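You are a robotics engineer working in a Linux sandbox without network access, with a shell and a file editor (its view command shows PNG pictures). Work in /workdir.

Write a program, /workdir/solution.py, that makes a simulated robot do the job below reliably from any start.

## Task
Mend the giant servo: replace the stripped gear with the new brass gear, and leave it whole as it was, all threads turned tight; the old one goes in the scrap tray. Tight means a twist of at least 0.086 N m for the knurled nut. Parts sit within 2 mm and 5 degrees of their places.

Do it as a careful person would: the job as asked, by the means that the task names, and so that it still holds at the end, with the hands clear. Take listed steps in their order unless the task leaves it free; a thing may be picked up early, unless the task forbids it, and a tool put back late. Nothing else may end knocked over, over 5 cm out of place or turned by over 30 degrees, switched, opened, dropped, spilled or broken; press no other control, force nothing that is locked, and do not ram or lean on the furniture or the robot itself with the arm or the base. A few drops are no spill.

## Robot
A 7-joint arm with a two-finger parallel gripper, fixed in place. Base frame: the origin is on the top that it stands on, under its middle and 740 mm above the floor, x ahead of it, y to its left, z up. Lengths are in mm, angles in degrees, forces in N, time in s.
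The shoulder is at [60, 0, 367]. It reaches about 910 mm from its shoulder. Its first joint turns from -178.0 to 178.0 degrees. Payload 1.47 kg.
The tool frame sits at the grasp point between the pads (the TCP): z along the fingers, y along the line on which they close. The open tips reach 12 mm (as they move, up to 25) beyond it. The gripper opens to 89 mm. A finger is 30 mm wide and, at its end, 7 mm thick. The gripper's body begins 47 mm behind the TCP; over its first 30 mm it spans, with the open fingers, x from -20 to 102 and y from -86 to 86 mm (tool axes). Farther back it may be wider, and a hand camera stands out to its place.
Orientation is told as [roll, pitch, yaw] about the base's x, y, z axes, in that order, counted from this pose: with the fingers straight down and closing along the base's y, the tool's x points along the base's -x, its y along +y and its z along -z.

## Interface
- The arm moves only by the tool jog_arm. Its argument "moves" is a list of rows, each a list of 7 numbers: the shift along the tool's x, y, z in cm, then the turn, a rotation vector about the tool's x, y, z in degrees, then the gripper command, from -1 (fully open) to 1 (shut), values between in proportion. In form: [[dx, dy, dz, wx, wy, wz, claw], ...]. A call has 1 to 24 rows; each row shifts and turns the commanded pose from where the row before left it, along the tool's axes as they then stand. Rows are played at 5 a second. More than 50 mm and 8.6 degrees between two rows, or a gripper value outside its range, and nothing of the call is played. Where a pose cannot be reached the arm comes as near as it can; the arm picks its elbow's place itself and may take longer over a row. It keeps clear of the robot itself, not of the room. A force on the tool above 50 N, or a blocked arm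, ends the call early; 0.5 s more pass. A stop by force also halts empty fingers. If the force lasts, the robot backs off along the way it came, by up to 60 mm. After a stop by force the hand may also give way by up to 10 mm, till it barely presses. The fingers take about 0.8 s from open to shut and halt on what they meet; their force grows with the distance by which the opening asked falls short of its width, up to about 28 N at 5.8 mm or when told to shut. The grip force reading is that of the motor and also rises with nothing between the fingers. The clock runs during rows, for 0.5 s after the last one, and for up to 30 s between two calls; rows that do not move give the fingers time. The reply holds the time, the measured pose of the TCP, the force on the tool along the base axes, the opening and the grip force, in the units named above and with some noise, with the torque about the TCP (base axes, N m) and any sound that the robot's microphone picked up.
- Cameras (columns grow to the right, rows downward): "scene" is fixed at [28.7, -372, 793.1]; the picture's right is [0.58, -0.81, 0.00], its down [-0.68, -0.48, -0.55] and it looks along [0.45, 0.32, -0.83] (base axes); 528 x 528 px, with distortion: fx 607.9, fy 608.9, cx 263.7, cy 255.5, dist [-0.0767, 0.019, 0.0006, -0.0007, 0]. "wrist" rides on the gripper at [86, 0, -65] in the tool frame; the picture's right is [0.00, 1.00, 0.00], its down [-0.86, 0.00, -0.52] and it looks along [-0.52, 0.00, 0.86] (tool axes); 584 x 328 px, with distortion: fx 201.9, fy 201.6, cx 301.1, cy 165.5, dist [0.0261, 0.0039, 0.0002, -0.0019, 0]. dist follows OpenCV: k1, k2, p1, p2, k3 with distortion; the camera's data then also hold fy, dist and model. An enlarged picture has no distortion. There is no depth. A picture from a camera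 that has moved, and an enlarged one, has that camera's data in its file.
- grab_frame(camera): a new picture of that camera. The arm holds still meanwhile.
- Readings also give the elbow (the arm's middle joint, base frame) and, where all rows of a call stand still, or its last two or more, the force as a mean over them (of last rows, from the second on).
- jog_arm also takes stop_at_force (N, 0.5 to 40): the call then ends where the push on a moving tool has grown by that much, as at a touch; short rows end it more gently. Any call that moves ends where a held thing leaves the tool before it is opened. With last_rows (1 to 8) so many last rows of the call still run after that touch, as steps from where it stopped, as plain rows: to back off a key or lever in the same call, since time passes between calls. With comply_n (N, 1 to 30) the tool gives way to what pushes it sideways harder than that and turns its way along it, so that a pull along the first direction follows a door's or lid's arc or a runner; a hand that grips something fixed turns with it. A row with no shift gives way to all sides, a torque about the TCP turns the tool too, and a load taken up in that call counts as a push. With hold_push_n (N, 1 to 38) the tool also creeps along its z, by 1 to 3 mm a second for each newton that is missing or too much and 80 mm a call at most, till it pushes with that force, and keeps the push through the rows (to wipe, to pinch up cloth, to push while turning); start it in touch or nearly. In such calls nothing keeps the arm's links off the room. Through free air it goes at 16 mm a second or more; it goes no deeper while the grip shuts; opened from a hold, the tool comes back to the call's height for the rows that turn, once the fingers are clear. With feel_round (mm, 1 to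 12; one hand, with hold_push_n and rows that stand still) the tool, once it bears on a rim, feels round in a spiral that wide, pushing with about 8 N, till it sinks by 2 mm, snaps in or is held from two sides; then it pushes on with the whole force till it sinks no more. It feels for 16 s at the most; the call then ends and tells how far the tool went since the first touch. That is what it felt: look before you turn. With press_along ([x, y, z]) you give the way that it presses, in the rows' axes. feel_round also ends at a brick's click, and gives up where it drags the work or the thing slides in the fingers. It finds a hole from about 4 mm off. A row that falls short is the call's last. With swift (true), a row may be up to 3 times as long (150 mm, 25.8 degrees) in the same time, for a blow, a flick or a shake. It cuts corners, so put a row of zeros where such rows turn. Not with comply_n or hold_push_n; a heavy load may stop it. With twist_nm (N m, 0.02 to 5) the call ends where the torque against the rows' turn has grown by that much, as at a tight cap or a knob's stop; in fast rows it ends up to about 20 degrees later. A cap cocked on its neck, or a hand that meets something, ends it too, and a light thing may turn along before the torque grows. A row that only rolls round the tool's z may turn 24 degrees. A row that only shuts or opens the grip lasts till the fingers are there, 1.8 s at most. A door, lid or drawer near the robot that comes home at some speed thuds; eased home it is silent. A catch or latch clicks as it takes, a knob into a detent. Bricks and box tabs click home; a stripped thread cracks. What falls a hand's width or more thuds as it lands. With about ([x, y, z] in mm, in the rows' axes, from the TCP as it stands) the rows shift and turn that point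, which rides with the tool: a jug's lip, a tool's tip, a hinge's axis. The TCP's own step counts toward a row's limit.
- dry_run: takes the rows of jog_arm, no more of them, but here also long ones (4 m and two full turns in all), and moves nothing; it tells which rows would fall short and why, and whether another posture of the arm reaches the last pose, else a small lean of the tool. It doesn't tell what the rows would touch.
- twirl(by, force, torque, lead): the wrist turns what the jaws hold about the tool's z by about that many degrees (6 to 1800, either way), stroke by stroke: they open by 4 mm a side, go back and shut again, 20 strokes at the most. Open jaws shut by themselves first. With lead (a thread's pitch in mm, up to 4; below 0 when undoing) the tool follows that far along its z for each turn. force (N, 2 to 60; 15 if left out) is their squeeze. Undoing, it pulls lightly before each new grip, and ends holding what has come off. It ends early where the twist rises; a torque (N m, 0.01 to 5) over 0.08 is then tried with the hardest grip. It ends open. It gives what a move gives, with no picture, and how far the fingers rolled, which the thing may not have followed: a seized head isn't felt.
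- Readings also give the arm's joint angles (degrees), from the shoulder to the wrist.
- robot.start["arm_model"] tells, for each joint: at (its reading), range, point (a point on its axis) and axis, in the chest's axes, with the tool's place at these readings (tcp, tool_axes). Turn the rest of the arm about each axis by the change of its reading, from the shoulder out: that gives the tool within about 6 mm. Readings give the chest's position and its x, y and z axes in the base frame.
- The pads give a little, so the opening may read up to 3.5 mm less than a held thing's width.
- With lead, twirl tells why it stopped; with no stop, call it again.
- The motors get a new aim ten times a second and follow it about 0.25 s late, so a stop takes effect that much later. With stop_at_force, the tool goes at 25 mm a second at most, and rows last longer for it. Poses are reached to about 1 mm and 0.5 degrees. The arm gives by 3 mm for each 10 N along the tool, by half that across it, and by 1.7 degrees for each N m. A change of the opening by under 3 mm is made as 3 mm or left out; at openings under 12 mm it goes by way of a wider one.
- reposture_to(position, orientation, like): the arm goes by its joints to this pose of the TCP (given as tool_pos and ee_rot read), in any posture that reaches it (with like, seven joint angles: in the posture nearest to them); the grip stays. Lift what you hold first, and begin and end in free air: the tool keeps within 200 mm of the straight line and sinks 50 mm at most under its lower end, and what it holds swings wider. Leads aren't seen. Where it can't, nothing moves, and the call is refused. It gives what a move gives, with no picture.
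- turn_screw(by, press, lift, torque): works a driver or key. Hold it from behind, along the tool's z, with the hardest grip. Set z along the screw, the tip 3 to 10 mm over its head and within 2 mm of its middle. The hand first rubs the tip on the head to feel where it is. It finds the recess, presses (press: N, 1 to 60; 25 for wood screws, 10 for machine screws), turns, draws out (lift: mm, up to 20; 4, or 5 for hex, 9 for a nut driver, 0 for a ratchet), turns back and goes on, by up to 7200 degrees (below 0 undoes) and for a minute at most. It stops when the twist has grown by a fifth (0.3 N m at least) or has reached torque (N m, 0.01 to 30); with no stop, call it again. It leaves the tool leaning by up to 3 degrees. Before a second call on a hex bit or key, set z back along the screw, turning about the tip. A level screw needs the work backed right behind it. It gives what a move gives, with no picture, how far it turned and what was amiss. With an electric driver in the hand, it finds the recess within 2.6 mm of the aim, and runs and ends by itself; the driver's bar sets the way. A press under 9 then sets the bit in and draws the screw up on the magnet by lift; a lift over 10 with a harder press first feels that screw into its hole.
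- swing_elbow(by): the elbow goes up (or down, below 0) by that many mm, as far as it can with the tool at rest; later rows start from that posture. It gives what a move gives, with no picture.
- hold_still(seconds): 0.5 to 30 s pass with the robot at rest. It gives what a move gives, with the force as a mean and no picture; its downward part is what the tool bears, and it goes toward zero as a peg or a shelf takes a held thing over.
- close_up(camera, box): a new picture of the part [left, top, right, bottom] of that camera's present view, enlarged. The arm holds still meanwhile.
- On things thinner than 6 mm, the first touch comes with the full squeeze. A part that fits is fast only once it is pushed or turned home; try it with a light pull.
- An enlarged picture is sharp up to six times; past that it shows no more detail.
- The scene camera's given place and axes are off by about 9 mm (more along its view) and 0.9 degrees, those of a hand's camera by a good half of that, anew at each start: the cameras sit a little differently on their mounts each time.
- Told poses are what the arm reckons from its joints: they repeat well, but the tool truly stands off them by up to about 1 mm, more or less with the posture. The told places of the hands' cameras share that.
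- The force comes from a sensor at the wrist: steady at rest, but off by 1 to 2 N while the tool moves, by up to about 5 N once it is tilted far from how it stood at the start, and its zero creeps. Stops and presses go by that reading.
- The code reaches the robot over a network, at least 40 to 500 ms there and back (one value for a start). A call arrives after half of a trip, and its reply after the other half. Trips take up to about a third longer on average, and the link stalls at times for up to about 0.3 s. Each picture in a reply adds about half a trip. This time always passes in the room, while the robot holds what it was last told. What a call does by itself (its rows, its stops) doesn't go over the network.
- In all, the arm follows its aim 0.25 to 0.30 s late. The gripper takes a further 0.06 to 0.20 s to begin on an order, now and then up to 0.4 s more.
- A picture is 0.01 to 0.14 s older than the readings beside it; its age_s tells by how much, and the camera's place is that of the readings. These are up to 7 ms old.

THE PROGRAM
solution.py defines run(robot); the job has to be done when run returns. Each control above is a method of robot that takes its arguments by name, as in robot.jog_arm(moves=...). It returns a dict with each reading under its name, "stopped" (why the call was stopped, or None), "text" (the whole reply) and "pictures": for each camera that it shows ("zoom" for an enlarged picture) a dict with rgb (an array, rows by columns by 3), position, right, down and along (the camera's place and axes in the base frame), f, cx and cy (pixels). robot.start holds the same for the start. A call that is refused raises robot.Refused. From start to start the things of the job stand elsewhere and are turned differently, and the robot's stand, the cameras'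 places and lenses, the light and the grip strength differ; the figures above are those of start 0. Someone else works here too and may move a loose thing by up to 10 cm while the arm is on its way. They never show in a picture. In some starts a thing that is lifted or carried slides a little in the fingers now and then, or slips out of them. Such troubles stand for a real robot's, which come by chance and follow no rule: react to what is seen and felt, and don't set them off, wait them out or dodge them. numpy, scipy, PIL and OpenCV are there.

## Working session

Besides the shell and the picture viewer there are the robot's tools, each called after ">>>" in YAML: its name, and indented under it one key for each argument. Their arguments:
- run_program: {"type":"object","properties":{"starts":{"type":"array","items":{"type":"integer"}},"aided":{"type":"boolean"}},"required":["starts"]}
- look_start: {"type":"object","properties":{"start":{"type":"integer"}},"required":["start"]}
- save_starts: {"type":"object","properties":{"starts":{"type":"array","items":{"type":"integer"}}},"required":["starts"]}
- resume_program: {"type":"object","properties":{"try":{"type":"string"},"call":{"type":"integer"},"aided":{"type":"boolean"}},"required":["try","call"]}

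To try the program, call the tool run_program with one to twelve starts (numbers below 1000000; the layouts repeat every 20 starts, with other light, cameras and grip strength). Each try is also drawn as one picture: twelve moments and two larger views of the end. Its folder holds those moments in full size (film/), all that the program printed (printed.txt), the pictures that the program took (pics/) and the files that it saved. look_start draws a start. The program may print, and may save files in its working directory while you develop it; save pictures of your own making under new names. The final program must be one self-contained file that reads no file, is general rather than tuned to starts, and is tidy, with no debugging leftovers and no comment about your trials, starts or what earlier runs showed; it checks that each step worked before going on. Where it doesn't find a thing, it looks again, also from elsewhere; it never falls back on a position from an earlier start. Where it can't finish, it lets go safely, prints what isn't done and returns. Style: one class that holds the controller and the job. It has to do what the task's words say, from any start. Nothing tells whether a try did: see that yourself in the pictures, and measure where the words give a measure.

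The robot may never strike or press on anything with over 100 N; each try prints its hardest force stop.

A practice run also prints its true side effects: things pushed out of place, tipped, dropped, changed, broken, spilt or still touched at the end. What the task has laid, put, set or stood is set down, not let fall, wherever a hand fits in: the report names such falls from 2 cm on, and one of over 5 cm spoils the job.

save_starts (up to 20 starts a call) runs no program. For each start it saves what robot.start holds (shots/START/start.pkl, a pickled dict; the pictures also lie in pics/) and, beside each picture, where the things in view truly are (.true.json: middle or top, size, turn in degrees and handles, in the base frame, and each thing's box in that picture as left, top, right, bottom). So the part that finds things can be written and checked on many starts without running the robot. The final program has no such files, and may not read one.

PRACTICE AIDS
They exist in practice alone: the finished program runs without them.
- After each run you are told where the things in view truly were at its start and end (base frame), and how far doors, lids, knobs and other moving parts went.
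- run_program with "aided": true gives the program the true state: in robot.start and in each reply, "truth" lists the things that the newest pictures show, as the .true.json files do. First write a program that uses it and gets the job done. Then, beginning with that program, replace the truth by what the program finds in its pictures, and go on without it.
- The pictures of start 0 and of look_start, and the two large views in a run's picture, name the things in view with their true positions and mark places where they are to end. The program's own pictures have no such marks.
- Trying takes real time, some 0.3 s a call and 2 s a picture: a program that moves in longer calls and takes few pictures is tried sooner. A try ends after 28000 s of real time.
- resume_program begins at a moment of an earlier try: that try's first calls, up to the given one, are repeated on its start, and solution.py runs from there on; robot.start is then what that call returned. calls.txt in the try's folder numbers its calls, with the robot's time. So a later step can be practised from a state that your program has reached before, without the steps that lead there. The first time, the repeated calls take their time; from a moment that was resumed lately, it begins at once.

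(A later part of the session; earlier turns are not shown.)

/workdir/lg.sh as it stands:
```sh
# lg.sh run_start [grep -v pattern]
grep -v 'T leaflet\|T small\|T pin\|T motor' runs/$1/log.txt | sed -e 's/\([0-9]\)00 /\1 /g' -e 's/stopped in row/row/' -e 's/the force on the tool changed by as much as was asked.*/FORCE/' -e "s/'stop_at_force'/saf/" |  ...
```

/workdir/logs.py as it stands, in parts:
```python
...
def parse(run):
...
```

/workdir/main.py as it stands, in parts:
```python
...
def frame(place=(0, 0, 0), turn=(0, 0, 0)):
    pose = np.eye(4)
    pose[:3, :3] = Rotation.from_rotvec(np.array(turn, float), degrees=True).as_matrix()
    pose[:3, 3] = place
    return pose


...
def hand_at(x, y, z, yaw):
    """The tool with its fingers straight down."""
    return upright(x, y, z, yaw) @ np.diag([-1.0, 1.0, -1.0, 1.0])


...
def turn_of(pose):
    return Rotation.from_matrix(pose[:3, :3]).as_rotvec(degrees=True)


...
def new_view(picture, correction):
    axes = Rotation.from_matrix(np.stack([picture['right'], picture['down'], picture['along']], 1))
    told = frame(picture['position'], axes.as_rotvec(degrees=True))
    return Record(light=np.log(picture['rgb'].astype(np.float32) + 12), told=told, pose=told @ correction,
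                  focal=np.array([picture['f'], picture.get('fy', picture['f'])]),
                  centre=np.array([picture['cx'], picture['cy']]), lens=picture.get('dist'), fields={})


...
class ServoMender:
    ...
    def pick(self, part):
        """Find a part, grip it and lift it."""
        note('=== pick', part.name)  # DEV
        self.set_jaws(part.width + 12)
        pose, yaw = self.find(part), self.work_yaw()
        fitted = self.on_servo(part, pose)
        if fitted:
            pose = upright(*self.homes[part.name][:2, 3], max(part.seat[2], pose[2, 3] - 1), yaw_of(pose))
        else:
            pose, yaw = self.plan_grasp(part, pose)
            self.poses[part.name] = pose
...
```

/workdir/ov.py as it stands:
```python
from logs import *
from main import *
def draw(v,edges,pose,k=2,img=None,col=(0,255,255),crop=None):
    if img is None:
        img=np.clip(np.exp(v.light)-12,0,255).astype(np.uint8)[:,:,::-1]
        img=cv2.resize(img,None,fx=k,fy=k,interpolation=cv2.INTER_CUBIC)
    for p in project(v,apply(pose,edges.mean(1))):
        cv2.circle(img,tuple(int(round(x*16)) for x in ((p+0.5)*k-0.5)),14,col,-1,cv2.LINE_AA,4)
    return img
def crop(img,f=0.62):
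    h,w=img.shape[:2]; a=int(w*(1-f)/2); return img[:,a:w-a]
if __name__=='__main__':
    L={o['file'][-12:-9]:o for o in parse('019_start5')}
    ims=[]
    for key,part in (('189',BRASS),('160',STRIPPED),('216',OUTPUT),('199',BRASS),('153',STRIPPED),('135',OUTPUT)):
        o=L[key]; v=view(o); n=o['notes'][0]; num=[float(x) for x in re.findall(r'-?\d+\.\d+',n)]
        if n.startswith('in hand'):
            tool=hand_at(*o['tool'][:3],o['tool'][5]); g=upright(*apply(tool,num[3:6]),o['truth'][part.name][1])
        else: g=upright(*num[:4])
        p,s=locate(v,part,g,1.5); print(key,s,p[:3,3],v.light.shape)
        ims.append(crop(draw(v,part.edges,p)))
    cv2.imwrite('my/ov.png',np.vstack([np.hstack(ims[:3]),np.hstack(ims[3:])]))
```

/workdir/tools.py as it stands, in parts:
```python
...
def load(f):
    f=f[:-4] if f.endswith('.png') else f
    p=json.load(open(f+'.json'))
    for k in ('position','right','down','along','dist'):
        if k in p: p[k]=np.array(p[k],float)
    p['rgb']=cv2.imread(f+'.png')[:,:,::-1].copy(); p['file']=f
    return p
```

>>> run_program:
  starts: [0,3,6,7,8,9,10,11,13,14,17,18]
  aided: true

```text
start 0: the program ran to its end; ended at 635 s after 362 calls; force stops 0; side effects: none; picture: runs/020_start0/film.png
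truly, at the start (base frame, mm): brass gear middle [246.0, -122.0, 16.0], turned 138.0 degrees; round servo horn middle [414.0, -52.0, 78.0], turned 0.0 degrees; gear cover middle [430.0, -52.0, 60.0], turned 0.0 degrees; knurled nut middle [414.0, -52.0, 87.0], turned 0.0 degrees; scrap tray top [325.0, 40.0, 4.0], turned 178.0 degrees; pin board middle [241.0, -141.0, 9.0], turned -29.0 degrees; scrap tray middle [325.0, 40.0, 13.0], turned 178.0 degrees
truly, at the end (base frame, mm): round servo horn middle [414.0, -52.0, 78.0], turned 0.0 degrees; gear cover middle [430.0, -52.0, 60.0], turned 0.0 degrees; knurled nut middle [414.0, -52.0, 87.0], turned 116.0 degrees; stripped gear middle [321.0, 36.0, 12.0], turned -105.0 degrees; scrap tray top [325.0, 40.0, 4.0], turned 178.0 degrees; scrap tray middle [325.0, 40.0, 13.0], turned 178.0 degrees; pin board middle [241.0, -141.0, 9.0], turned -29.0 degrees; leaflet middle [427.0, 229.0, 133.0], turned 6.0 degrees; small battery light middle [730.0, -32.0, 50.0], turned 98.0 degrees
the output gear is not where it was seen; trying again
done

start 3: the program ran to its end; ended at 564 s after 349 calls; force stops 0; side effects: none; picture: runs/020_start3/film.png
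truly, at the start (base frame, mm): brass gear middle [345.0, -299.0, 8.0], turned -89.0 degrees; round servo horn middle [414.0, -152.0, 78.0], turned 0.0 degrees; gear cover middle [430.0, -152.0, 60.0], turned 0.0 degrees; knurled nut middle [414.0, -152.0, 87.0], turned 0.0 degrees; scrap tray top [430.0, 48.0, 4.0], turned 0.0 degrees; pin board middle [220.0, -142.0, 9.0], turned 0.0 degrees; scrap tray middle [430.0, 48.0, 13.0], turned 0.0 degrees
truly, at the end (base frame, mm): round servo horn middle [414.0, -152.0, 78.0], turned 0.0 degrees; gear cover middle [430.0, -152.0, 60.0], turned 0.0 degrees; knurled nut middle [414.0, -152.0, 87.0], turned 56.0 degrees; stripped gear middle [428.0, 47.0, 12.0], turned -91.0 degrees; scrap tray top [430.0, 48.0, 4.0], turned 0.0 degrees; pin board middle [220.0, -142.0, 9.0], turned 0.0 degrees; scrap tray middle [430.0, 48.0, 13.0], turned 0.0 degrees; small battery light middle [730.0, -132.0, 50.0], turned 98.0 degrees; leaflet middle [390.0, 217.0, 133.0], turned -1.0 degrees
done

start 6: the program did not end by itself; ended at 10 s after 3 calls; force stops 0; side effects: none; picture: runs/020_start6/film.png
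truly, at the start (base frame, mm): brass gear middle [569.0, -91.0, 8.0], turned -110.0 degrees; round servo horn middle [614.0, 48.0, 78.0], turned 0.0 degrees; gear cover middle [630.0, 48.0, 60.0], turned 0.0 degrees; knurled nut middle [614.0, 48.0, 87.0], turned 0.0 degrees; scrap tray top [630.0, 248.0, 4.0], turned 0.0 degrees; pin board middle [420.0, 58.0, 9.0], turned 0.0 degrees
truly, at the end (base frame, mm): brass gear middle [569.0, -91.0, 8.0], turned -110.0 degrees; round servo horn middle [614.0, 48.0, 78.0], turned 0.0 degrees; gear cover middle [630.0, 48.0, 60.0], turned 0.0 degrees; knurled nut middle [614.0, 48.0, 87.0], turned 0.0 degrees; scrap tray top [630.0, 248.0, 4.0], turned 0.0 degrees; pin board middle [420.0, 58.0, 9.0], turned 0.0 degrees; scrap tray middle [630.0, 248.0, 13.0], turned 0.0 degrees; small battery light middle [930.0, 68.0, 50.0], turned 98.0 degrees; leaflet middle [603.0, 414.0, 133.0], turned 2.0 degrees

start 7: the program ran to its end; ended at 577 s after 324 calls; force stops 0; side effects: none; picture: runs/020_start7/film.png
truly, at the start (base frame, mm): brass gear middle [556.0, 78.0, 8.0], turned -132.0 degrees; round servo horn middle [414.0, -52.0, 78.0], turned 0.0 degrees; gear cover middle [430.0, -52.0, 60.0], turned 0.0 degrees; knurled nut middle [414.0, -52.0, 87.0], turned 0.0 degrees; scrap tray top [430.0, 148.0, 4.0], turned 0.0 degrees; pin board middle [220.0, -42.0, 9.0], turned 0.0 degrees
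truly, at the end (base frame, mm): round servo horn middle [414.0, -52.0, 78.0], turned -1.0 degrees; gear cover middle [430.0, -52.0, 60.0], turned 0.0 degrees; knurled nut middle [414.0, -52.0, 87.0], turned -157.0 degrees; stripped gear middle [428.0, 150.0, 12.0], turned -75.0 degrees; scrap tray top [430.0, 148.0, 4.0], turned 0.0 degrees; pin board middle [220.0, -42.0, 9.0], turned 0.0 degrees; scrap tray middle [430.0, 148.0, 13.0], turned 0.0 degrees; small battery light middle [730.0, -32.0, 50.0], turned 98.0 degrees; leaflet middle [422.0, 319.0, 133.0], turned 3.0 degrees
done

start 8: the program did not end by itself; ended at 3 s after 2 calls; force stops 0; side effects: none; picture: runs/020_start8/film.png
truly, at the start (base frame, mm): brass gear middle [267.0, -202.0, 16.0], turned 47.0 degrees; round servo horn middle [464.0, -152.0, 78.0], turned 0.0 degrees; gear cover middle [480.0, -152.0, 60.0], turned 0.0 degrees; knurled nut middle [464.0, -152.0, 87.0], turned 0.0 degrees; scrap tray top [385.0, -59.0, 4.0], turned -177.0 degrees; leaflet middle [443.0, 150.0, 133.0], turned -9.0 degrees; scrap tray middle [385.0, -59.0, 13.0], turned -177.0 degrees
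truly, at the end (base frame, mm): brass gear middle [267.0, -202.0, 16.0], turned 47.0 degrees; round servo horn middle [464.0, -152.0, 78.0], turned 0.0 degrees; gear cover middle [480.0, -152.0, 60.0], turned 0.0 degrees; knurled nut middle [464.0, -152.0, 87.0], turned 0.0 degrees; scrap tray top [385.0, -59.0, 4.0], turned -177.0 degrees; scrap tray middle [385.0, -59.0, 13.0], turned -177.0 degrees; leaflet middle [443.0, 150.0, 133.0], turned -9.0 degrees; pin board middle [242.0, -185.0, 9.0], turned 3.0 degrees; small battery light middle [780.0, -132.0, 50.0], turned 98.0 degrees

start 9: the program did not end by itself; ended at 11 s after 4 calls; force stops 0; side effects: none; picture: runs/020_start9/film.png
truly, at the start (base frame, mm): brass gear middle [475.0, -26.0, 8.0], turned 154.0 degrees; round servo horn middle [414.0, -152.0, 78.0], turned 0.0 degrees; gear cover middle [430.0, -152.0, 60.0], turned 0.0 degrees; knurled nut middle [414.0, -152.0, 87.0], turned 0.0 degrees; scrap tray top [430.0, 48.0, 4.0], turned 0.0 degrees; leaflet middle [418.0, 221.0, 133.0], turned -3.0 degrees; scrap tray middle [430.0, 48.0, 13.0], turned 0.0 degrees; small battery light middle [730.0, -132.0, 50.0], turned 98.0 degrees; pin board middle [220.0, -142.0, 9.0], turned 0.0 degrees
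truly, at the end (base frame, mm): brass gear middle [475.0, -26.0, 8.0], turned 154.0 degrees; round servo horn middle [414.0, -152.0, 78.0], turned 0.0 degrees; gear cover middle [430.0, -152.0, 60.0], turned 0.0 degrees; knurled nut middle [414.0, -152.0, 87.0], turned 0.0 degrees; scrap tray top [430.0, 48.0, 4.0], turned 0.0 degrees; pin board middle [220.0, -142.0, 9.0], turned 0.0 degrees; scrap tray middle [430.0, 48.0, 13.0], turned 0.0 degrees; small battery light middle [730.0, -132.0, 50.0], turned 98.0 degrees; leaflet middle [418.0, 221.0, 133.0], turned -3.0 degrees

start 10: the program ran to its end; ended at 589 s after 395 calls; force stops 0; side effects: none; picture: runs/020_start10/film.png
truly, at the start (base frame, mm): brass gear middle [357.0, -148.0, 8.0], turned -98.0 degrees; round servo horn middle [514.0, -52.0, 78.0], turned 0.0 degrees; gear cover middle [530.0, -52.0, 60.0], turned 0.0 degrees; knurled nut middle [514.0, -52.0, 87.0], turned 0.0 degrees; scrap tray top [530.0, 148.0, 4.0], turned 0.0 degrees; pin board middle [320.0, -42.0, 9.0], turned 0.0 degrees; scrap tray middle [530.0, 148.0, 13.0], turned 0.0 degrees
truly, at the end (base frame, mm): round servo horn middle [514.0, -52.0, 78.0], turned -1.0 degrees; gear cover middle [530.0, -52.0, 60.0], turned 0.0 degrees; knurled nut middle [514.0, -52.0, 87.0], turned -13.0 degrees; stripped gear middle [527.0, 146.0, 12.0], turned 125.0 degrees; scrap tray top [530.0, 148.0, 4.0], turned 0.0 degrees; pin board middle [320.0, -42.0, 9.0], turned 0.0 degrees; scrap tray middle [530.0, 148.0, 13.0], turned 0.0 degrees; small battery light middle [830.0, -32.0, 50.0], turned 98.0 degrees; leaflet middle [531.0, 320.0, 133.0], turned 3.0 degrees
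the stripped gear slipped out of the fingers; trying again
the stripped gear slipped out of the fingers; trying again
the brass gear is not seated; trying again
done

start 11: the program ran to its end; ended at 626 s after 414 calls; force stops 0; side effects: none; picture: runs/020_start11/film.png
truly, at the start (base frame, mm): brass gear middle [456.0, -125.0, 8.0], turned 158.0 degrees; round servo horn middle [414.0, -52.0, 78.0], turned 0.0 degrees; gear cover middle [430.0, -52.0, 60.0], turned 0.0 degrees; knurled nut middle [414.0, -52.0, 87.0], turned 0.0 degrees; scrap tray top [430.0, 148.0, 4.0], turned 0.0 degrees; scrap tray middle [430.0, 148.0, 13.0], turned 0.0 degrees; leaflet middle [455.0, 333.0, 133.0], turned -1.0 degrees; small battery light middle [730.0, -32.0, 50.0], turned 98.0 degrees; pin board middle [220.0, -42.0, 9.0], turned 0.0 degrees
truly, at the end (base frame, mm): round servo horn middle [414.0, -53.0, 78.0], turned -30.0 degrees; gear cover middle [430.0, -52.0, 60.0], turned 0.0 degrees; knurled nut middle [414.0, -52.0, 87.0], turned -38.0 degrees; stripped gear middle [427.0, 149.0, 12.0], turned -74.0 degrees; scrap tray top [430.0, 148.0, 4.0], turned 0.0 degrees; pin board middle [220.0, -42.0, 9.0], turned 0.0 degrees; scrap tray middle [430.0, 148.0, 13.0], turned 0.0 degrees; small battery light middle [730.0, -32.0, 50.0], turned 98.0 degrees; leaflet middle [455.0, 333.0, 133.0], turned -1.0 degrees
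the brass gear is not where it was seen; trying again
the gear cover did not snap home; trying again
the gear cover did not snap home; trying again
done

start 13: the program ran to its end; ended at 715 s after 434 calls; force stops 0; side effects: none; picture: runs/020_start13/film.png
truly, at the start (base frame, mm): brass gear middle [-45.0, -590.0, 8.0], turned 96.0 degrees; round servo horn middle [48.0, -614.0, 78.0], turned -90.0 degrees; gear cover middle [48.0, -630.0, 60.0], turned -90.0 degrees; knurled nut middle [48.0, -614.0, 87.0], turned -90.0 degrees; scrap tray top [248.0, -630.0, 4.0], turned -90.0 degrees
truly, at the end (base frame, mm): round servo horn middle [48.0, -614.0, 78.0], turned 89.0 degrees; gear cover middle [48.0, -630.0, 60.0], turned -90.0 degrees; knurled nut middle [48.0, -614.0, 87.0], turned -173.0 degrees; stripped gear middle [247.0, -628.0, 12.0], turned -180.0 degrees; scrap tray top [248.0, -630.0, 4.0], turned -90.0 degrees; pin board middle [58.0, -420.0, 9.0], turned -90.0 degrees; scrap tray middle [248.0, -630.0, 13.0], turned -90.0 degrees; small battery light middle [68.0, -930.0, 50.0], turned 8.0 degrees; leaflet middle [412.0, -622.0, 133.0], turned -87.0 degrees
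the output gear slipped out of the fingers; trying again
the output gear is not where it was seen; trying again
the gear cover did not snap home; trying again
the gear cover did not snap home; trying again
done

start 14: the program ran to its end; ended at 603 s after 350 calls; force stops 1, the hardest at 50 N; side effects: none; picture: runs/020_start14/film.png
truly, at the start (base frame, mm): brass gear middle [319.0, -353.0, 8.0], turned 177.0 degrees; round servo horn middle [468.0, -400.0, 78.0], turned -45.0 degrees; gear cover middle [480.0, -411.0, 60.0], turned -45.0 degrees; knurled nut middle [468.0, -400.0, 87.0], turned -45.0 degrees; scrap tray top [621.0, -270.0, 4.0], turned -45.0 degrees; pin board middle [338.0, -256.0, 9.0], turned -45.0 degrees
truly, at the end (base frame, mm): round servo horn middle [468.0, -400.0, 78.0], turned 135.0 degrees; gear cover middle [480.0, -411.0, 60.0], turned -45.0 degrees; knurled nut middle [468.0, -400.0, 87.0], turned -17.0 degrees; stripped gear middle [620.0, -267.0, 12.0], turned -135.0 degrees; scrap tray top [621.0, -270.0, 4.0], turned -45.0 degrees; pin board middle [338.0, -256.0, 9.0], turned -45.0 degrees; scrap tray middle [621.0, -270.0, 13.0], turned -45.0 degrees; small battery light middle [706.0, -609.0, 50.0], turned 53.0 degrees; leaflet middle [677.0, -103.0, 133.0], turned -45.0 degrees
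done

start 17: the program ran to its end; ended at 559 s after 336 calls; force stops 0; side effects: none; picture: runs/020_start17/film.png
truly, at the start (base frame, mm): brass gear middle [401.0, -116.0, 14.0], turned 150.0 degrees; round servo horn middle [364.0, -152.0, 78.0], turned 0.0 degrees; gear cover middle [380.0, -152.0, 60.0], turned 0.0 degrees; knurled nut middle [364.0, -152.0, 87.0], turned 0.0 degrees; scrap tray top [380.0, 48.0, 4.0], turned 0.0 degrees; leaflet middle [406.0, 217.0, 133.0], turned -2.0 degrees; scrap tray middle [380.0, 48.0, 13.0], turned 0.0 degrees; small battery light middle [680.0, -132.0, 50.0], turned 98.0 degrees
truly, at the end (base frame, mm): round servo horn middle [364.0, -151.0, 78.0], turned -1.0 degrees; gear cover middle [380.0, -152.0, 60.0], turned 0.0 degrees; knurled nut middle [364.0, -152.0, 87.0], turned -68.0 degrees; stripped gear middle [376.0, 47.0, 12.0], turned -105.0 degrees; scrap tray top [380.0, 48.0, 4.0], turned 0.0 degrees; pin board middle [170.0, -142.0, 9.0], turned 0.0 degrees; scrap tray middle [380.0, 48.0, 13.0], turned 0.0 degrees; small battery light middle [680.0, -132.0, 50.0], turned 98.0 degrees; leaflet middle [406.0, 217.0, 133.0], turned -2.0 degrees
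done

start 18: the program ran to its end; ended at 630 s after 397 calls; force stops 0; side effects: none; picture: runs/020_start18/film.png
truly, at the start (base frame, mm): brass gear middle [541.0, -172.0, 14.0], turned -160.0 degrees; round servo horn middle [464.0, -152.0, 78.0], turned 0.0 degrees; gear cover middle [480.0, -152.0, 60.0], turned 0.0 degrees; knurled nut middle [464.0, -152.0, 87.0], turned 0.0 degrees; scrap tray top [480.0, 48.0, 4.0], turned 0.0 degrees; pin board middle [270.0, -142.0, 9.0], turned 0.0 degrees
truly, at the end (base frame, mm): round servo horn middle [464.0, -152.0, 78.0], turned 0.0 degrees; gear cover middle [480.0, -152.0, 60.0], turned 0.0 degrees; knurled nut middle [464.0, -152.0, 87.0], turned -20.0 degrees; stripped gear middle [477.0, 47.0, 12.0], turned -105.0 degrees; scrap tray top [480.0, 48.0, 4.0], turned 0.0 degrees; pin board middle [270.0, -142.0, 9.0], turned 0.0 degrees; scrap tray middle [480.0, 48.0, 13.0], turned 0.0 degrees; small battery light middle [780.0, -132.0, 50.0], turned 98.0 degrees; leaflet middle [469.0, 219.0, 133.0], turned -3.0 degrees
the brass gear is not where it was seen; trying again
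the output gear is not seated; trying again
the gear cover did not snap home; trying again
done
```

```bash
cd /workdir; for s in 6 8 9; do echo "-- $s"; cat runs/020_start$s/printed.txt; cat runs/020_start$s/log.txt | tail -3 | cut -c1-150; cat runs/020_start$s/calls.txt | tail -2 | cut -c1-200; done; free -g; nproc; grep -h 'twists' runs/020_start*/log.txt | cut -c1-200
```

```text
-- 6
        T small battery light [930.0, 68.0, 50.0] 98.000 0
        T leaflet [603.0, 414.0, 133.0] 2.000 0
    #3 close_up wrist real 8 
2 9.5 s jog_arm
3 9.9 s close_up
-- 8
        T pin board [242.0, -185.0, 9.0] 3.000 0
        T small battery light [780.0, -132.0, 50.0] 98.000 0
    #2 close_up wrist real 3 
1 2.5 s jog_arm
2 3.0 s close_up
-- 9
horn [415.16 -151.38 68.00 | -0.3 t0.0] 0.374
    #3 11.300 jog 1  [410.5, -147.1, 300.4] [-0.6, -0.1, 10.2] F [-0.2, -0.1, 0.1] Tz 0.000 gap 88.800 0.100 J7 -171.900   
    #4 close_up wrist real 27 
3 11.3 s jog_arm
4 11.3 s close_up
               total        used        free      shared  buff/cache   available
Mem:               3           0           3           0           0           3
Swap:              0           0           0
2
twists [-0.01, 0.02, 0.04, 0.09, 0.1, 0.19, 0.11, 0.12, 0.06, -0.02, 0.11, 0.14, 0.1, 0.06] 0.030
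twists [0.02, 0.09, 0.14, 0.13, 0.25, 0.19, 0.18, 0.08, 0.06, 0.0, 0.24, 0.2, 0.13, 0.07] 0.000
twists [0.03, -0.02, 0.03, 0.11, 0.12, 0.17, 0.2, 0.2, 0.13, 0.01, -0.01, 0.19, 0.12, 0.07] -0.050
twists [0.06, 0.06, 0.12, 0.17, 0.26, 0.19, 0.14, 0.14, 0.07, 0.0, 0.18, 0.16, 0.14, 0.02] -0.020
twists [0.06, 0.11, 0.11, 0.1, 0.04, 0.04, 0.19, 0.2, 0.12, 0.1, 0.03, -0.05, 0.18, 0.19] 0.000
twists [0.04, 0.08, 0.12, 0.16, 0.19, 0.11, 0.02, 0.0, 0.25, 0.18, 0.19, 0.13, 0.04, 0.02] 0.000
twists [0.02, 0.06, 0.06, 0.16, 0.12, 0.19, 0.18, 0.19, 0.09, 0.04, -0.01, 0.24, 0.18, 0.12] 0.000
twists [0.05, 0.02, 0.09, 0.1, 0.16, 0.13, 0.11, 0.04, 0.02, -0.03, 0.19, 0.14, 0.08, 0.02] -0.050
twists [0.05, 0.09, 0.08, 0.13, 0.17, 0.22, 0.22, 0.15, 0.09, 0.04, 0.01, 0.25, 0.18, 0.15] -0.010
```

```bash
cd /workdir && for s in 0 3 7 10 11 13 14 17 18; do echo "-- $s"; bash lg.sh 020_start$s 150 | sed -n '/=== pick brass/,$p' | grep '^===\|^aim\|^down\|SETBACK\|^on servo' | sed -e 's/=== pick /\n/' -e 's/on servo [a-z ]*\[[^]]*\] \([0-9.]*\) rel/S\1/' -e 's/ yaw.*//' -e 's/ | .* t0.0\]/]/' | tr '\n' ' ' | sed -e 's/  \([a-z]\)/\n \1/g'; echo; done
```

```text
-- 0
 brass gear aim [0.11, -0.19, 19.8] down [0.41, 0.31, 18.4] down [-1.79, -4.69, 13.9] down [-1.69, -3.39, 13.9] down [-3.29, -5.59, 13.7] aim [0.35, 0.22, 20.0] down [-0.05, 0.62, 17.4] down [-0.45, 1.62, 0.3] S0.664 [0.50 -0.10 1.00]
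 output gear SETBACK the output gear is not where it was seen
 output gear aim [-0.95, 0.52, 42.6] down [-0.75, 0.32, 41.0] down [0.45, 1.42, 0.0] S0.736 [0.83 -0.10 0.60]
 gear cover aim [0.31, -0.25, 23.4] down [0.41, -0.25, 11.4] down [0.51, 2.15, 5.3] down [0.21, 1.65, 1.2] S0.652 [-0.76 0.15 0.20]
 horn aim [-0.38, 0.06, 16.8] down [-0.28, 0.06, 5.9] down [-0.38, 2.36, -0.3] S0.936 [-0.08 0.26 -0.20]
 knurled nut aim [-0.4, -0.67, 4.9] down [-0.4, -0.67, 3.8] down [0.2, 1.53, -0.1] S0.823 [0.68 -0.69 1.00] 
-- 3
 brass gear aim [-0.14, 0.34, 20.1] down [0.46, 0.14, 18.4] down [2.96, 2.04, 13.1] down [6.46, -4.96, 10.3] down [7.96, -4.46, 9.1] aim [-0.01, -0.48, 19.98] down [-0.61, -0.08, 10.18] down [-0.91, -0.18, 0.88] S0.7 [0.09 0.45 -0.60]
 output gear aim [-0.58, -0.31, 41.2] down [-0.18, -0.41, 40.8] down [-1.88, 0.09, -0.6] S0.684 [0.36 -0.49 0.60]
 gear cover aim [0.6, 0.45, 23.01] down [0.3, 0.15, 18.41] down [-1.4, 0.05, 1.41] S0.676 [-0.18 0.01 1.00]
 horn aim [0.57, 0.54, 17.3] down [0.37, 0.64, 15.7] down [-0.13, 0.14, 6.1] down [-1.53, 0.14, 0.3] S0.869 [-0.07 0.47 -0.20]
 knurled nut aim [-0.49, -0.53, 4.7] down [-0.89, -0.03, 3.5] down [-1.89, 0.07, -0.3] S0.779 [-0.02 -0.71 1.00] 
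-- 7
 brass gear aim [-0.3, 1.01, 19.81] down [-0.4, 0.71, 18.31] down [-1.3, -0.79, -0.09] S0.644 [0.34 0.22 0.20]
 output gear aim [0.67, -0.42, 42.3] down [1.07, -0.22, 40.8] down [-0.93, -0.92, -0.4] S0.698 [0.75 0.02 1.00]
 gear cover aim [0.18, -1.01, 22.1] down [0.08, -0.51, 5.3] down [-1.42, -0.91, 0.9] S0.651 [-0.82 0.23 0.60]
 horn aim [-0.09, -0.13, 17.2] down [0.21, -0.03, 6.1] down [-1.19, -1.33, 0.1] S0.935 [0.50 0.10 0.60]
 knurled nut aim [-0.2, -0.72, 4.8] down [-0.1, -0.62, 3.6] down [-1.2, -0.82, 0.1] S0.807 [-0.07 -0.24 0.60] 
-- 10
 brass gear aim [-0.47, 0.24, 19.2] down [-0.17, 0.44, -0.1] S0.779 [0.70 0.72 1.80] SETBACK the brass gear is not seated
 brass gear S0.691 [0.06 -0.13 -0.20] aim [0.17, 0.15, 20.5] down [0.07, 0.15, 18.5] down [0.17, 0.95, -0.0] S0.682 [0.29 0.51 0.20]
 output gear aim [-0.29, -0.43, 41.8] down [-0.19, -0.33, 41.3] down [0.41, 0.27, 31.3] down [0.51, 0.77, 0.0] S0.748 [0.83 -0.38 1.40]
 gear cover aim [0.16, 0.25, 22.7] down [-0.34, -0.65, 8.9] down [0.26, 0.65, 2.8] S0.701 [-0.07 0.02 1.00]
 horn aim [0.22, 0.24, 16.4] down [0.42, 0.74, 6.4] down [1.12, 1.14, 0.3] S0.887 [0.81 0.31 1.00]
 knurled nut aim [-0.03, -0.79, 4.6] down [0.37, -0.19, 3.7] down [0.27, 0.71, 0.0] S0.755 [0.87 0.02 -0.20] 
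-- 11
 brass gear SETBACK the brass gear is not where it was seen
 brass gear aim [0.2, -0.53, 19.8] down [0.4, -0.53, 18.1] down [1.9, -0.83, -0.5] S0.593 [-0.82 -0.44 -0.20]
 output gear aim [-0.07, 0.19, 41.4] down [0.13, 0.19, 40.9] down [2.13, -0.91, -0.2] S0.678 [0.62 0.23 0.60]
 gear cover aim [0.3, 0.17, 23.41] down [0.1, 0.47, 11.51] down [3.0, 1.27, 5.11] down [2.2, -0.93, 2.81] S0.543 [-0.86 -0.75 1.80] SETBACK the gear cover did not snap home
 gear cover S0.709 [0.05 0.04 1.00] aim [0.11, -0.62, 23.3] down [-0.49, -0.22, 4.2] down [0.21, -1.52, 1.4] S0.568 [1.36 -0.66 2.60] SETBACK the gear cover did not snap home
 gear cover S0.525 [1.30 -0.36 2.20] aim [-0.47, -0.16, 22.54] down [-0.47, -0.46, 4.04] down [-0.77, -1.36, 0.14] S0.688 [-0.15 0.11 1.40]
 horn aim [-0.13, -0.38, 16.7] down [0.47, -0.98, 5.8] down [2.07, -0.98, -0.1] S0.853 [-0.07 -0.45 -0.20]
 knurled nut aim [0.37, 0.36, 5.71] down [0.47, 0.26, 3.31] down [1.27, -0.64, -0.29] S0.783 [0.47 -0.78 1.40] 
-- 13
 brass gear aim [-1.06, 0.35, 20.9] down [-0.66, 0.25, 18.7] down [1.44, -0.85, 0.0] S0.748 [-0.01 0.07 0.20]
 output gear aim [-1.39, 0.22, 42.3] down [-0.99, -0.28, 40.9] down [1.01, -1.28, -0.3] S0.745 [0.99 -0.07 1.40]
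 gear cover aim [-0.69, -0.23, 23.3] down [0.11, 0.17, 11.0] down [0.11, -1.43, 3.0] S0.480 [-0.89 0.40 1.00] SETBACK the gear cover did not snap home
 gear cover S0.615 [-0.85 0.26 0.20] aim [-0.69, -0.19, 23.3] down [-0.49, -0.19, 7.9] down [1.71, 0.41, 1.6] S0.615 [1.15 0.76 3.00] SETBACK the gear cover did not snap home
 gear cover S0.518 [0.08 0.11 0.20] aim [1.31, 0.59, 22.82] down [0.71, 0.39, 16.42] down [-0.59, 1.09, 7.12] down [1.01, 1.49, 0.62] S0.621 [-0.81 -0.14 0.20]
 horn aim [-0.34, -0.49, 17.2] down [-0.04, -1.09, 5.8] down [1.36, -0.99, -0.2] S0.870 [0.58 0.05 0.20]
 knurled nut aim [0.33, 0.31, 4.2] down [1.03, -0.59, 0.2] S0.719 [0.69 -0.32 1.00] 
-- 14
 brass gear aim [-0.23, 0.17, 20.0] down [-0.13, -0.43, 18.3] down [-1.03, -1.33, -0.1] S0.727 [-0.71 -0.35 -0.20]
 output gear aim [-0.99, 0.99, 41.89] down [0.11, 0.69, 40.59] down [-1.19, -1.21, -0.41] S0.763 [0.85 -0.18 0.60]
 gear cover aim [-0.84, 0.42, 22.5] down [-0.94, -0.88, 5.5] down [-0.44, -1.78, 1.3] S0.673 [-0.04 0.20 1.40]
 horn aim [0.15, -0.74, 18.0] down [0.35, -0.84, 5.8] down [-1.95, 0.66, 5.8] down [-3.15, 0.16, 5.6] down [-2.05, -1.54, -0.2] S0.928 [-0.03 -0.50 -0.20]
 knurled nut aim [0.64, -0.38, 3.8] down [0.84, -0.68, 3.5] down [-1.26, -1.18, -0.3] S0.860 [0.21 -0.36 0.20] 
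-- 17
 brass gear aim [-0.17, -0.32, 20.9] down [0.13, -0.22, 18.5] down [0.83, 0.68, 0.0] S0.611 [-0.04 -0.30 0.20]
 output gear aim [-0.15, 0.1, 41.7] down [-0.35, 0.0, 41.1] down [1.15, 0.6, 31.0] down [1.25, 0.9, -0.0] S0.757 [0.61 0.05 1.00]
 gear cover aim [0.58, 0.27, 23.3] down [0.98, 0.17, 5.1] down [0.98, 0.67, 1.1] S0.641 [-1.08 -0.19 -0.20]
 horn aim [0.02, 0.36, 17.5] down [0.82, 0.06, 5.9] down [1.12, 1.46, -0.1] S0.840 [0.41 0.73 0.60]
 knurled nut aim [-0.03, 0.91, 5.31] down [0.37, 0.81, 0.21] S0.833 [-0.30 0.48 -0.60] 
-- 18
 brass gear SETBACK the brass gear is not where it was seen
 brass gear aim [0.44, 0.13, 20.51] down [-0.06, -0.07, 18.71] down [1.64, 0.93, 0.01] S0.623 [0.21 -0.95 1.40]
 output gear aim [0.11, 0.1, 42.1] down [0.21, 0.3, 40.9] down [1.81, 0.4, 0.2] S0.709 [0.87 -0.22 1.80] SETBACK the output gear is not seated
 output gear S0.678 [0.24 -0.20 1.00] aim [0.3, -0.33, 41.31] down [0.4, -0.33, 41.11] down [2.1, 0.87, -0.09] S0.7 [0.91 -0.36 1.40]
 gear cover aim [-0.62, 0.08, 22.81] down [0.28, 0.28, 11.21] down [2.08, 0.98, 2.81] S0.521 [-0.72 0.01 1.80] SETBACK the gear cover did not snap home
 gear cover S0.581 [1.30 -1.28 3.00] aim [-0.42, -0.05, 22.3] down [0.48, 0.05, 8.4] down [0.78, 1.05, 0.9] S0.693 [-1.06 -0.34 1.00]
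 horn aim [-0.12, -0.55, 16.71] down [-0.22, 0.05, 5.81] down [1.58, 0.35, -0.19] S0.873 [-0.44 -0.74 0.20]
 knurled nut aim [-1.34, 0.09, 4.31] down [-0.94, 0.09, 3.61] down [1.56, 0.69, -0.49] S0.795 [0.10 -0.84 0.60] 
```

```bash
cd /workdir && cat runs/020_start11/pics/*zoom.json | head -c 900; echo; for s in 0 3 7 11 13 18; do echo "-- $s"; grep '^calib' runs/020_start$s/log.txt | tail -1;  grep '^sight\|^servo' runs/020_start$s/log.txt | cut -c7-24 | tr '\n' ';'; echo; bash lg.sh 020_start$s 150 | sed -n '1,/=== pick brass/p' | grep '^in hand' | cut -c9-100; done
```

```text
{"position": [334.1, -84.2, 366.4], "right": [-0.3956, 0.9184, 0.0013], "down": [0.7874, 0.3386, 0.5151], "along": [0.4726, 0.2048, -0.8571], "f": 1183.2, "cx": 294.5, "cy": 454.8, "age_s": 0.042}{"position": [334.3, -83.6, 366.4], "right": [-0.394, 0.919, 0.0003], "down": [0.7886, 0.338, 0.5138], "along": [0.4722, 0.2026, -0.858], "f": 623.9, "cx": 299.0, "cy": 333.9, "age_s": 0.05}{"position": [502.3, -52.7, 240.4], "right": [-0.006, -1.0, -0.0025], "down": [-0.8549, 0.0038, 0.5188], "along": [-0.5188, 0.0052, -0.8549], "f": 827.3, "cx": 291.1, "cy": 183.6, "age_s": 0.019}{"position": [499.2, -51.8, 184.0], "right": [-0.0067, -1.0, -0.0025], "down": [-0.8553, 0.0044, 0.5182], "along": [-0.5182, 0.0057, -0.8553], "f": 901.7, "cx": 312.4, "cy": -19.8, "age_s": 0.049}{"position": [397.4, -135.8, 184.2], "right": [-0.9834, 0.1813, 0.0012], "down": [0.1558, 0.8414, 0.5175], "along": [0.0928
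-- 0
calib [-2.68, 0.63, 5.38, -0.13, -0.3, -0.15, 413.85, -52.94, -0.07] 4.756
[418.40 -56.71 74.;[414.70 -52.81 74.;[413.31 -53.60 74.;[413.87 -53.10 74.;[413.91 -52.82 74.;[413.85 -52.94 0.0;
knurled nut was [-0.63, 0.0, 27.2] now [-1.88, -0.7, 27.19] yaw 0.0 0.951 full [-2.12, -0.73
horn was [-0.2, 0.0, 26.3] now [-0.37, -0.77, 26.3] yaw -0.656 0.697 full [0.2, -0.64, 25.73
gear cover was [-15.74, 0.0, 34.8] now [-15.46, -0.75, 34.8] yaw -0.081 0.828 full [-15.44, 
output gear was [0.21, 0.0, 33.9] now [0.17, -0.69, 33.9] yaw 1.398 0.633 full [1.21, -0.77,
stripped gear was [0.26, 0.0, 30.1] now [0.5, -0.77, 30.1] yaw 0.804 0.669 full [0.38, -0.76
-- 3
calib [3.99, 5.06, -6.22, -0.34, -0.09, 0.52, 414.95, -151.69, -0.52] 5.780
[416.06 -147.81 70;[415.85 -151.45 74;[415.06 -151.94 74;[414.97 -151.67 74;[414.97 -151.51 74;[414.95 -151.69 0.;
knurled nut was [0.71, 0.0, 27.0] now [0.25, 0.11, 27.0] yaw 0.0 0.990 full [0.11, 0.09, 27.
horn was [-0.34, 0.0, 26.6] now [-2.48, 0.05, 26.59] yaw 0.313 0.744 full [-2.38, -0.0, 26.4
gear cover was [-15.81, 0.0, 34.97] now [-17.56, 0.1, 34.97] yaw -0.001 0.796 full [-17.83, 
output gear was [0.03, 0.0, 33.7] now [-1.79, -0.08, 33.69] yaw -0.197 0.685 full [-1.26, 0.
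stripped gear was [0.15, 0.0, 30.1] now [-2.01, 0.19, 30.09] yaw -0.083 0.782 full [-2.8, -0
-- 7
calib [0.24, 0.77, 5.41, 0.18, 0.11, 0.25, 414.27, -51.87, 0.03] 4.179
[418.44 -51.08 74.;[415.34 -51.90 74.;[414.26 -52.24 74.;[414.25 -52.04 74.;[414.31 -51.77 74.;[414.27 -51.87 0.0;
knurled nut was [-0.41, 0.0, 26.6] now [-0.09, 0.48, 26.6] yaw 0.0 0.916 full [-0.88, 0.44, 
horn was [0.42, 0.0, 26.3] now [-1.08, 0.5, 26.29] yaw 0.501 0.828 full [-1.02, 0.42, 26.19]
gear cover was [-16.37, 0.0, 34.63] now [-17.56, 0.43, 34.63] yaw 0.375 0.788 full [-18.17, 
output gear was [0.05, 0.0, 34.1] now [-1.23, 0.43, 34.09] yaw -1.413 0.718 full [-0.66, 0.6
stripped gear was [0.77, 0.0, 30.1] now [-0.76, 0.55, 30.1] yaw 0.107 0.716 full [-1.69, 0.3
-- 11
calib [3.15, -3.47, 0.68, 0.19, 0.1, -0.18, 413.07, -51.79, 0.02] 8.167
[411.32 -47.68 74.;[413.46 -51.45 74.;[414.37 -52.60 74.;[413.14 -51.53 74.;[412.90 -51.74 74.;[413.07 -51.79 0.0;
knurled nut was [0.25, 0.0, 27.3] now [-0.61, 0.2, 27.3] yaw 0.0 0.887 full [-1.49, 0.12, 27
horn was [-0.58, 0.0, 27.3] now [1.53, 0.13, 27.29] yaw 0.375 0.793 full [1.4, 0.05, 27.43] 
gear cover was [-15.16, 0.0, 34.86] now [-12.88, 0.04, 34.84] yaw 0.905 0.785 full [-14.34, 
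output gear was [-0.64, 0.0, 34.3] now [1.94, 0.25, 34.29] yaw 0.759 0.644 full [2.14, 0.2, 
stripped gear was [-0.38, 0.0, 31.2] now [2.3, 0.17, 31.19] yaw 0.622 0.727 full [0.92, 0.21
-- 13
calib [-6.04, -1.18, 3.36, -0.39, 0.24, -0.1, 47.48, -613.52, 0.33] 6.387
[42.32 -615.64 74.;[47.08 -613.35 74.;[47.35 -613.52 74.;[47.69 -613.83 74.;[47.45 -613.42 74.;[47.48 -613.52 0.0;
knurled nut was [0.42, 0.0, 26.9] now [0.68, -0.31, 26.9] yaw 0.0 0.635 full [-0.39, -0.21, 
horn was [-0.43, 0.0, 27.2] now [0.58, -0.34, 27.2] yaw -0.140 0.756 full [-0.21, -0.29, 27.
gear cover was [-15.89, 0.0, 35.5] now [-14.11, -0.26, 35.5] yaw 0.574 0.716 full [-17.21, -
output gear was [0.22, 0.0, 34.0] now [1.73, -0.41, 34.0] yaw -0.220 0.718 full [1.25, -0.27
output gear was [0.27, 0.0, 34.7] now [0.33, -0.34, 34.7] yaw -0.275 0.690 full [0.27, -0.31
stripped gear was [-0.13, 0.0, 30.6] now [1.25, -0.34, 30.6] yaw 0.525 0.819 full [0.04, -0.
-- 18
calib [0.72, -1.53, 3.9, 0.01, 0.41, 0.13, 463.12, -152.03, 0.49] 7.135
[464.77 -150.25 74;[462.59 -152.46 74;[463.27 -152.34 74;[463.41 -151.42 74;[463.16 -152.04 74;[463.12 -152.03 0.;
knurled nut was [0.23, 0.0, 27.1] now [0.33, -0.58, 27.1] yaw 0.0 0.835 full [-1.4, -0.69, 2
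horn was [-0.38, 0.0, 26.2] now [1.2, -0.71, 26.19] yaw -0.385 0.727 full [0.72, -0.61, 26.6
gear cover was [-15.81, 0.0, 35.13] now [-13.85, -0.49, 35.12] yaw 0.122 0.696 full [-16.6, 
output gear was [0.23, 0.0, 34.2] now [2.31, -0.62, 34.2] yaw -0.345 0.615 full [2.05, -0.71
stripped gear was [0.48, 0.0, 30.5] now [2.89, -0.6, 30.48] yaw 0.530 0.721 full [0.61, -0.6
```

```bash
cd /workdir && cat > t13.py <<'E'
from ov import *
import pickle
np.set_printoptions(suppress=True,precision=2,linewidth=170)
def tl(p,r): return frame(p,Rotation.from_euler('xyz',r,degrees=True).as_rotvec(degrees=True))@hand_at(0,0,0,0)
for s in (0,3,7,11,13,18):
    st=pickle.load(open(f'shots/{s}/start.pkl','rb'))
    m=inv(tl(st['tool_pos'],st['ee_rot']))@new_view(st['pictures']['wrist'],np.eye(4)).told
    M=[inv(tl(o['tool'][:3],o['tool'][3:]))@new_view(load(o['file']),np.eye(4)).told for o in parse(f'020_start{s}')[2:30]]
    P=np.array([x[:3,3] for x in M]); R=np.array([turn_of(inv(m)@x) for x in M])
    print(s,'start',m[:3,3],'later',P.mean(0),P.std(0),R.mean(0),R.std(0))
E
python3 t13.py
```

```text
0 start [ 86.6  -0.6 -66.1] later [ 86.14   0.33 -65.81] [0.46 0.76 0.24] [0.14 0.07 0.02] [0.07 0.05 0.07]
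3 start [ 85.5    0.15 -66.  ] later [ 86.99   0.11 -65.91] [0.51 0.51 0.23] [0.07 0.05 0.01] [0.05 0.06 0.06]
7 start [ 85.8   0.6 -65.8] later [ 86.5   -0.45 -65.62] [0.46 0.49 0.33] [ 0.11 -0.02 -0.08] [0.07 0.05 0.07]
11 start [ 87.3    0.13 -65.7 ] later [ 85.83  -0.16 -65.73] [0.44 0.46 0.21] [-0.12 -0.12 -0.05] [0.1  0.06 0.04]
13 start [ 86.8  -0.4 -65.4] later [ 86.25   0.3  -65.45] [0.51 0.52 0.38] [-0.02 -0.06 -0.04] [0.07 0.06 0.05]
18 start [ 86.6  -0.7 -65.4] later [ 86.     0.28 -65.58] [0.5  0.48 0.29] [-0.15  0.05  0.01] [0.07 0.07 0.05]
```

```bash
cd /workdir && ls && cat build.sh && cat xrun.py && cat dev.py && wc main.py
```

```text
__pycache__
build.sh
dev.py
e1.py
e2.py
e3.py
g1.py
g2.py
last.sh
lg.sh
lib0.py
logs.py
main.py
main_v1.py
mont.py
my
ov.py
pics
runs
shots
show.py
solution.py
start0
t1.py
t10.py
t11.py
t12.py
t13.py
t2.py
t3.py
t4.py
t5.py
t6.py
t7.py
t8.py
t9.py
tools.py
v.sh
v0.py
vis.py
x1.py
xrun.py
# build.sh [driver]  -> solution.py with dev logging;  build.sh final -> clean file
if [ "$1" = final ]; then grep -v '# DEV$' main.py > solution.py; else cat main.py dev.py ${1:-xrun.py} > solution.py; fi
python3 -m py_compile solution.py

def run(robot):
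    spy = Spy(robot); m = ServoMender(spy)
    try:
        m.mend(); print('done')
    except RuntimeError as e:
        note('GAVE UP', e); print('gave up', e)


import time as _time
_T0 = _time.time()
def _fmt(a):
    if isinstance(a, np.ndarray) and a.shape == (4, 4):
        return '[%.2f %.2f %.2f | %.1f t%.1f]' % (*a[:3, 3], yaw_of(a), tilt_of(a))
    if isinstance(a, np.ndarray):
        return str(np.round(a, 2).tolist())
    if isinstance(a, (float, np.floating)):
        return '%.3f' % a
    return str(a)
def note(*a):
    with open('log.txt', 'a') as f:
        print(*map(_fmt, a), file=f)
class Spy:
    def __init__(s, r):
        s._r = r; s.start = r.start; s.Refused = r.Refused; s.n = 0; s.truth = {}; s.see(r.start)
    def see(s, r):
        for t in r.get('truth') or []:
            if 'centre' in t:
                k = (t['centre'], t['yaw'], t['tilt'])
                if s.truth.get(t['name'], {}).get('k') != k:
                    note('        T', t['name'], *k)
                s.truth[t['name']] = dict(t, k=k)
    def __getattr__(s, name):
        def call(**kw):
            r = getattr(s._r, name)(**kw); s.n += 1
            if 'tool_pos' in r and name not in ('grab_frame',):
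                ex = {k: v for k, v in r.items() if k in ('heard', 'the tool went since the first touch', 'fingers rolled')}
                o = {k: v for k, v in kw.items() if k != 'moves'}
                note('    #%d' % s.n, r['time'], name[:3], len(kw.get('moves', ())), o or '', r['tool_pos'], r['ee_rot'], 'F', r.get('mean force', r['wrist_force']), 'Tz', r['wrist_torque'][2],
                     'gap', r['finger_gap'], r['finger_force'], 'J7', r['joint angles'][6], ex or '', (r['stopped'] or '')[:110], 'SHORT' if 'short' in r['text'] else '')
            else:
                note('    #%d' % s.n, name, kw.get('camera', ''), 'real %.0f' % (_time.time() - _T0), r['text'][:300] if name == 'dry_run' else '')
            s.see(r)
            return r
        return call
  885  5223 45278 main.py
```

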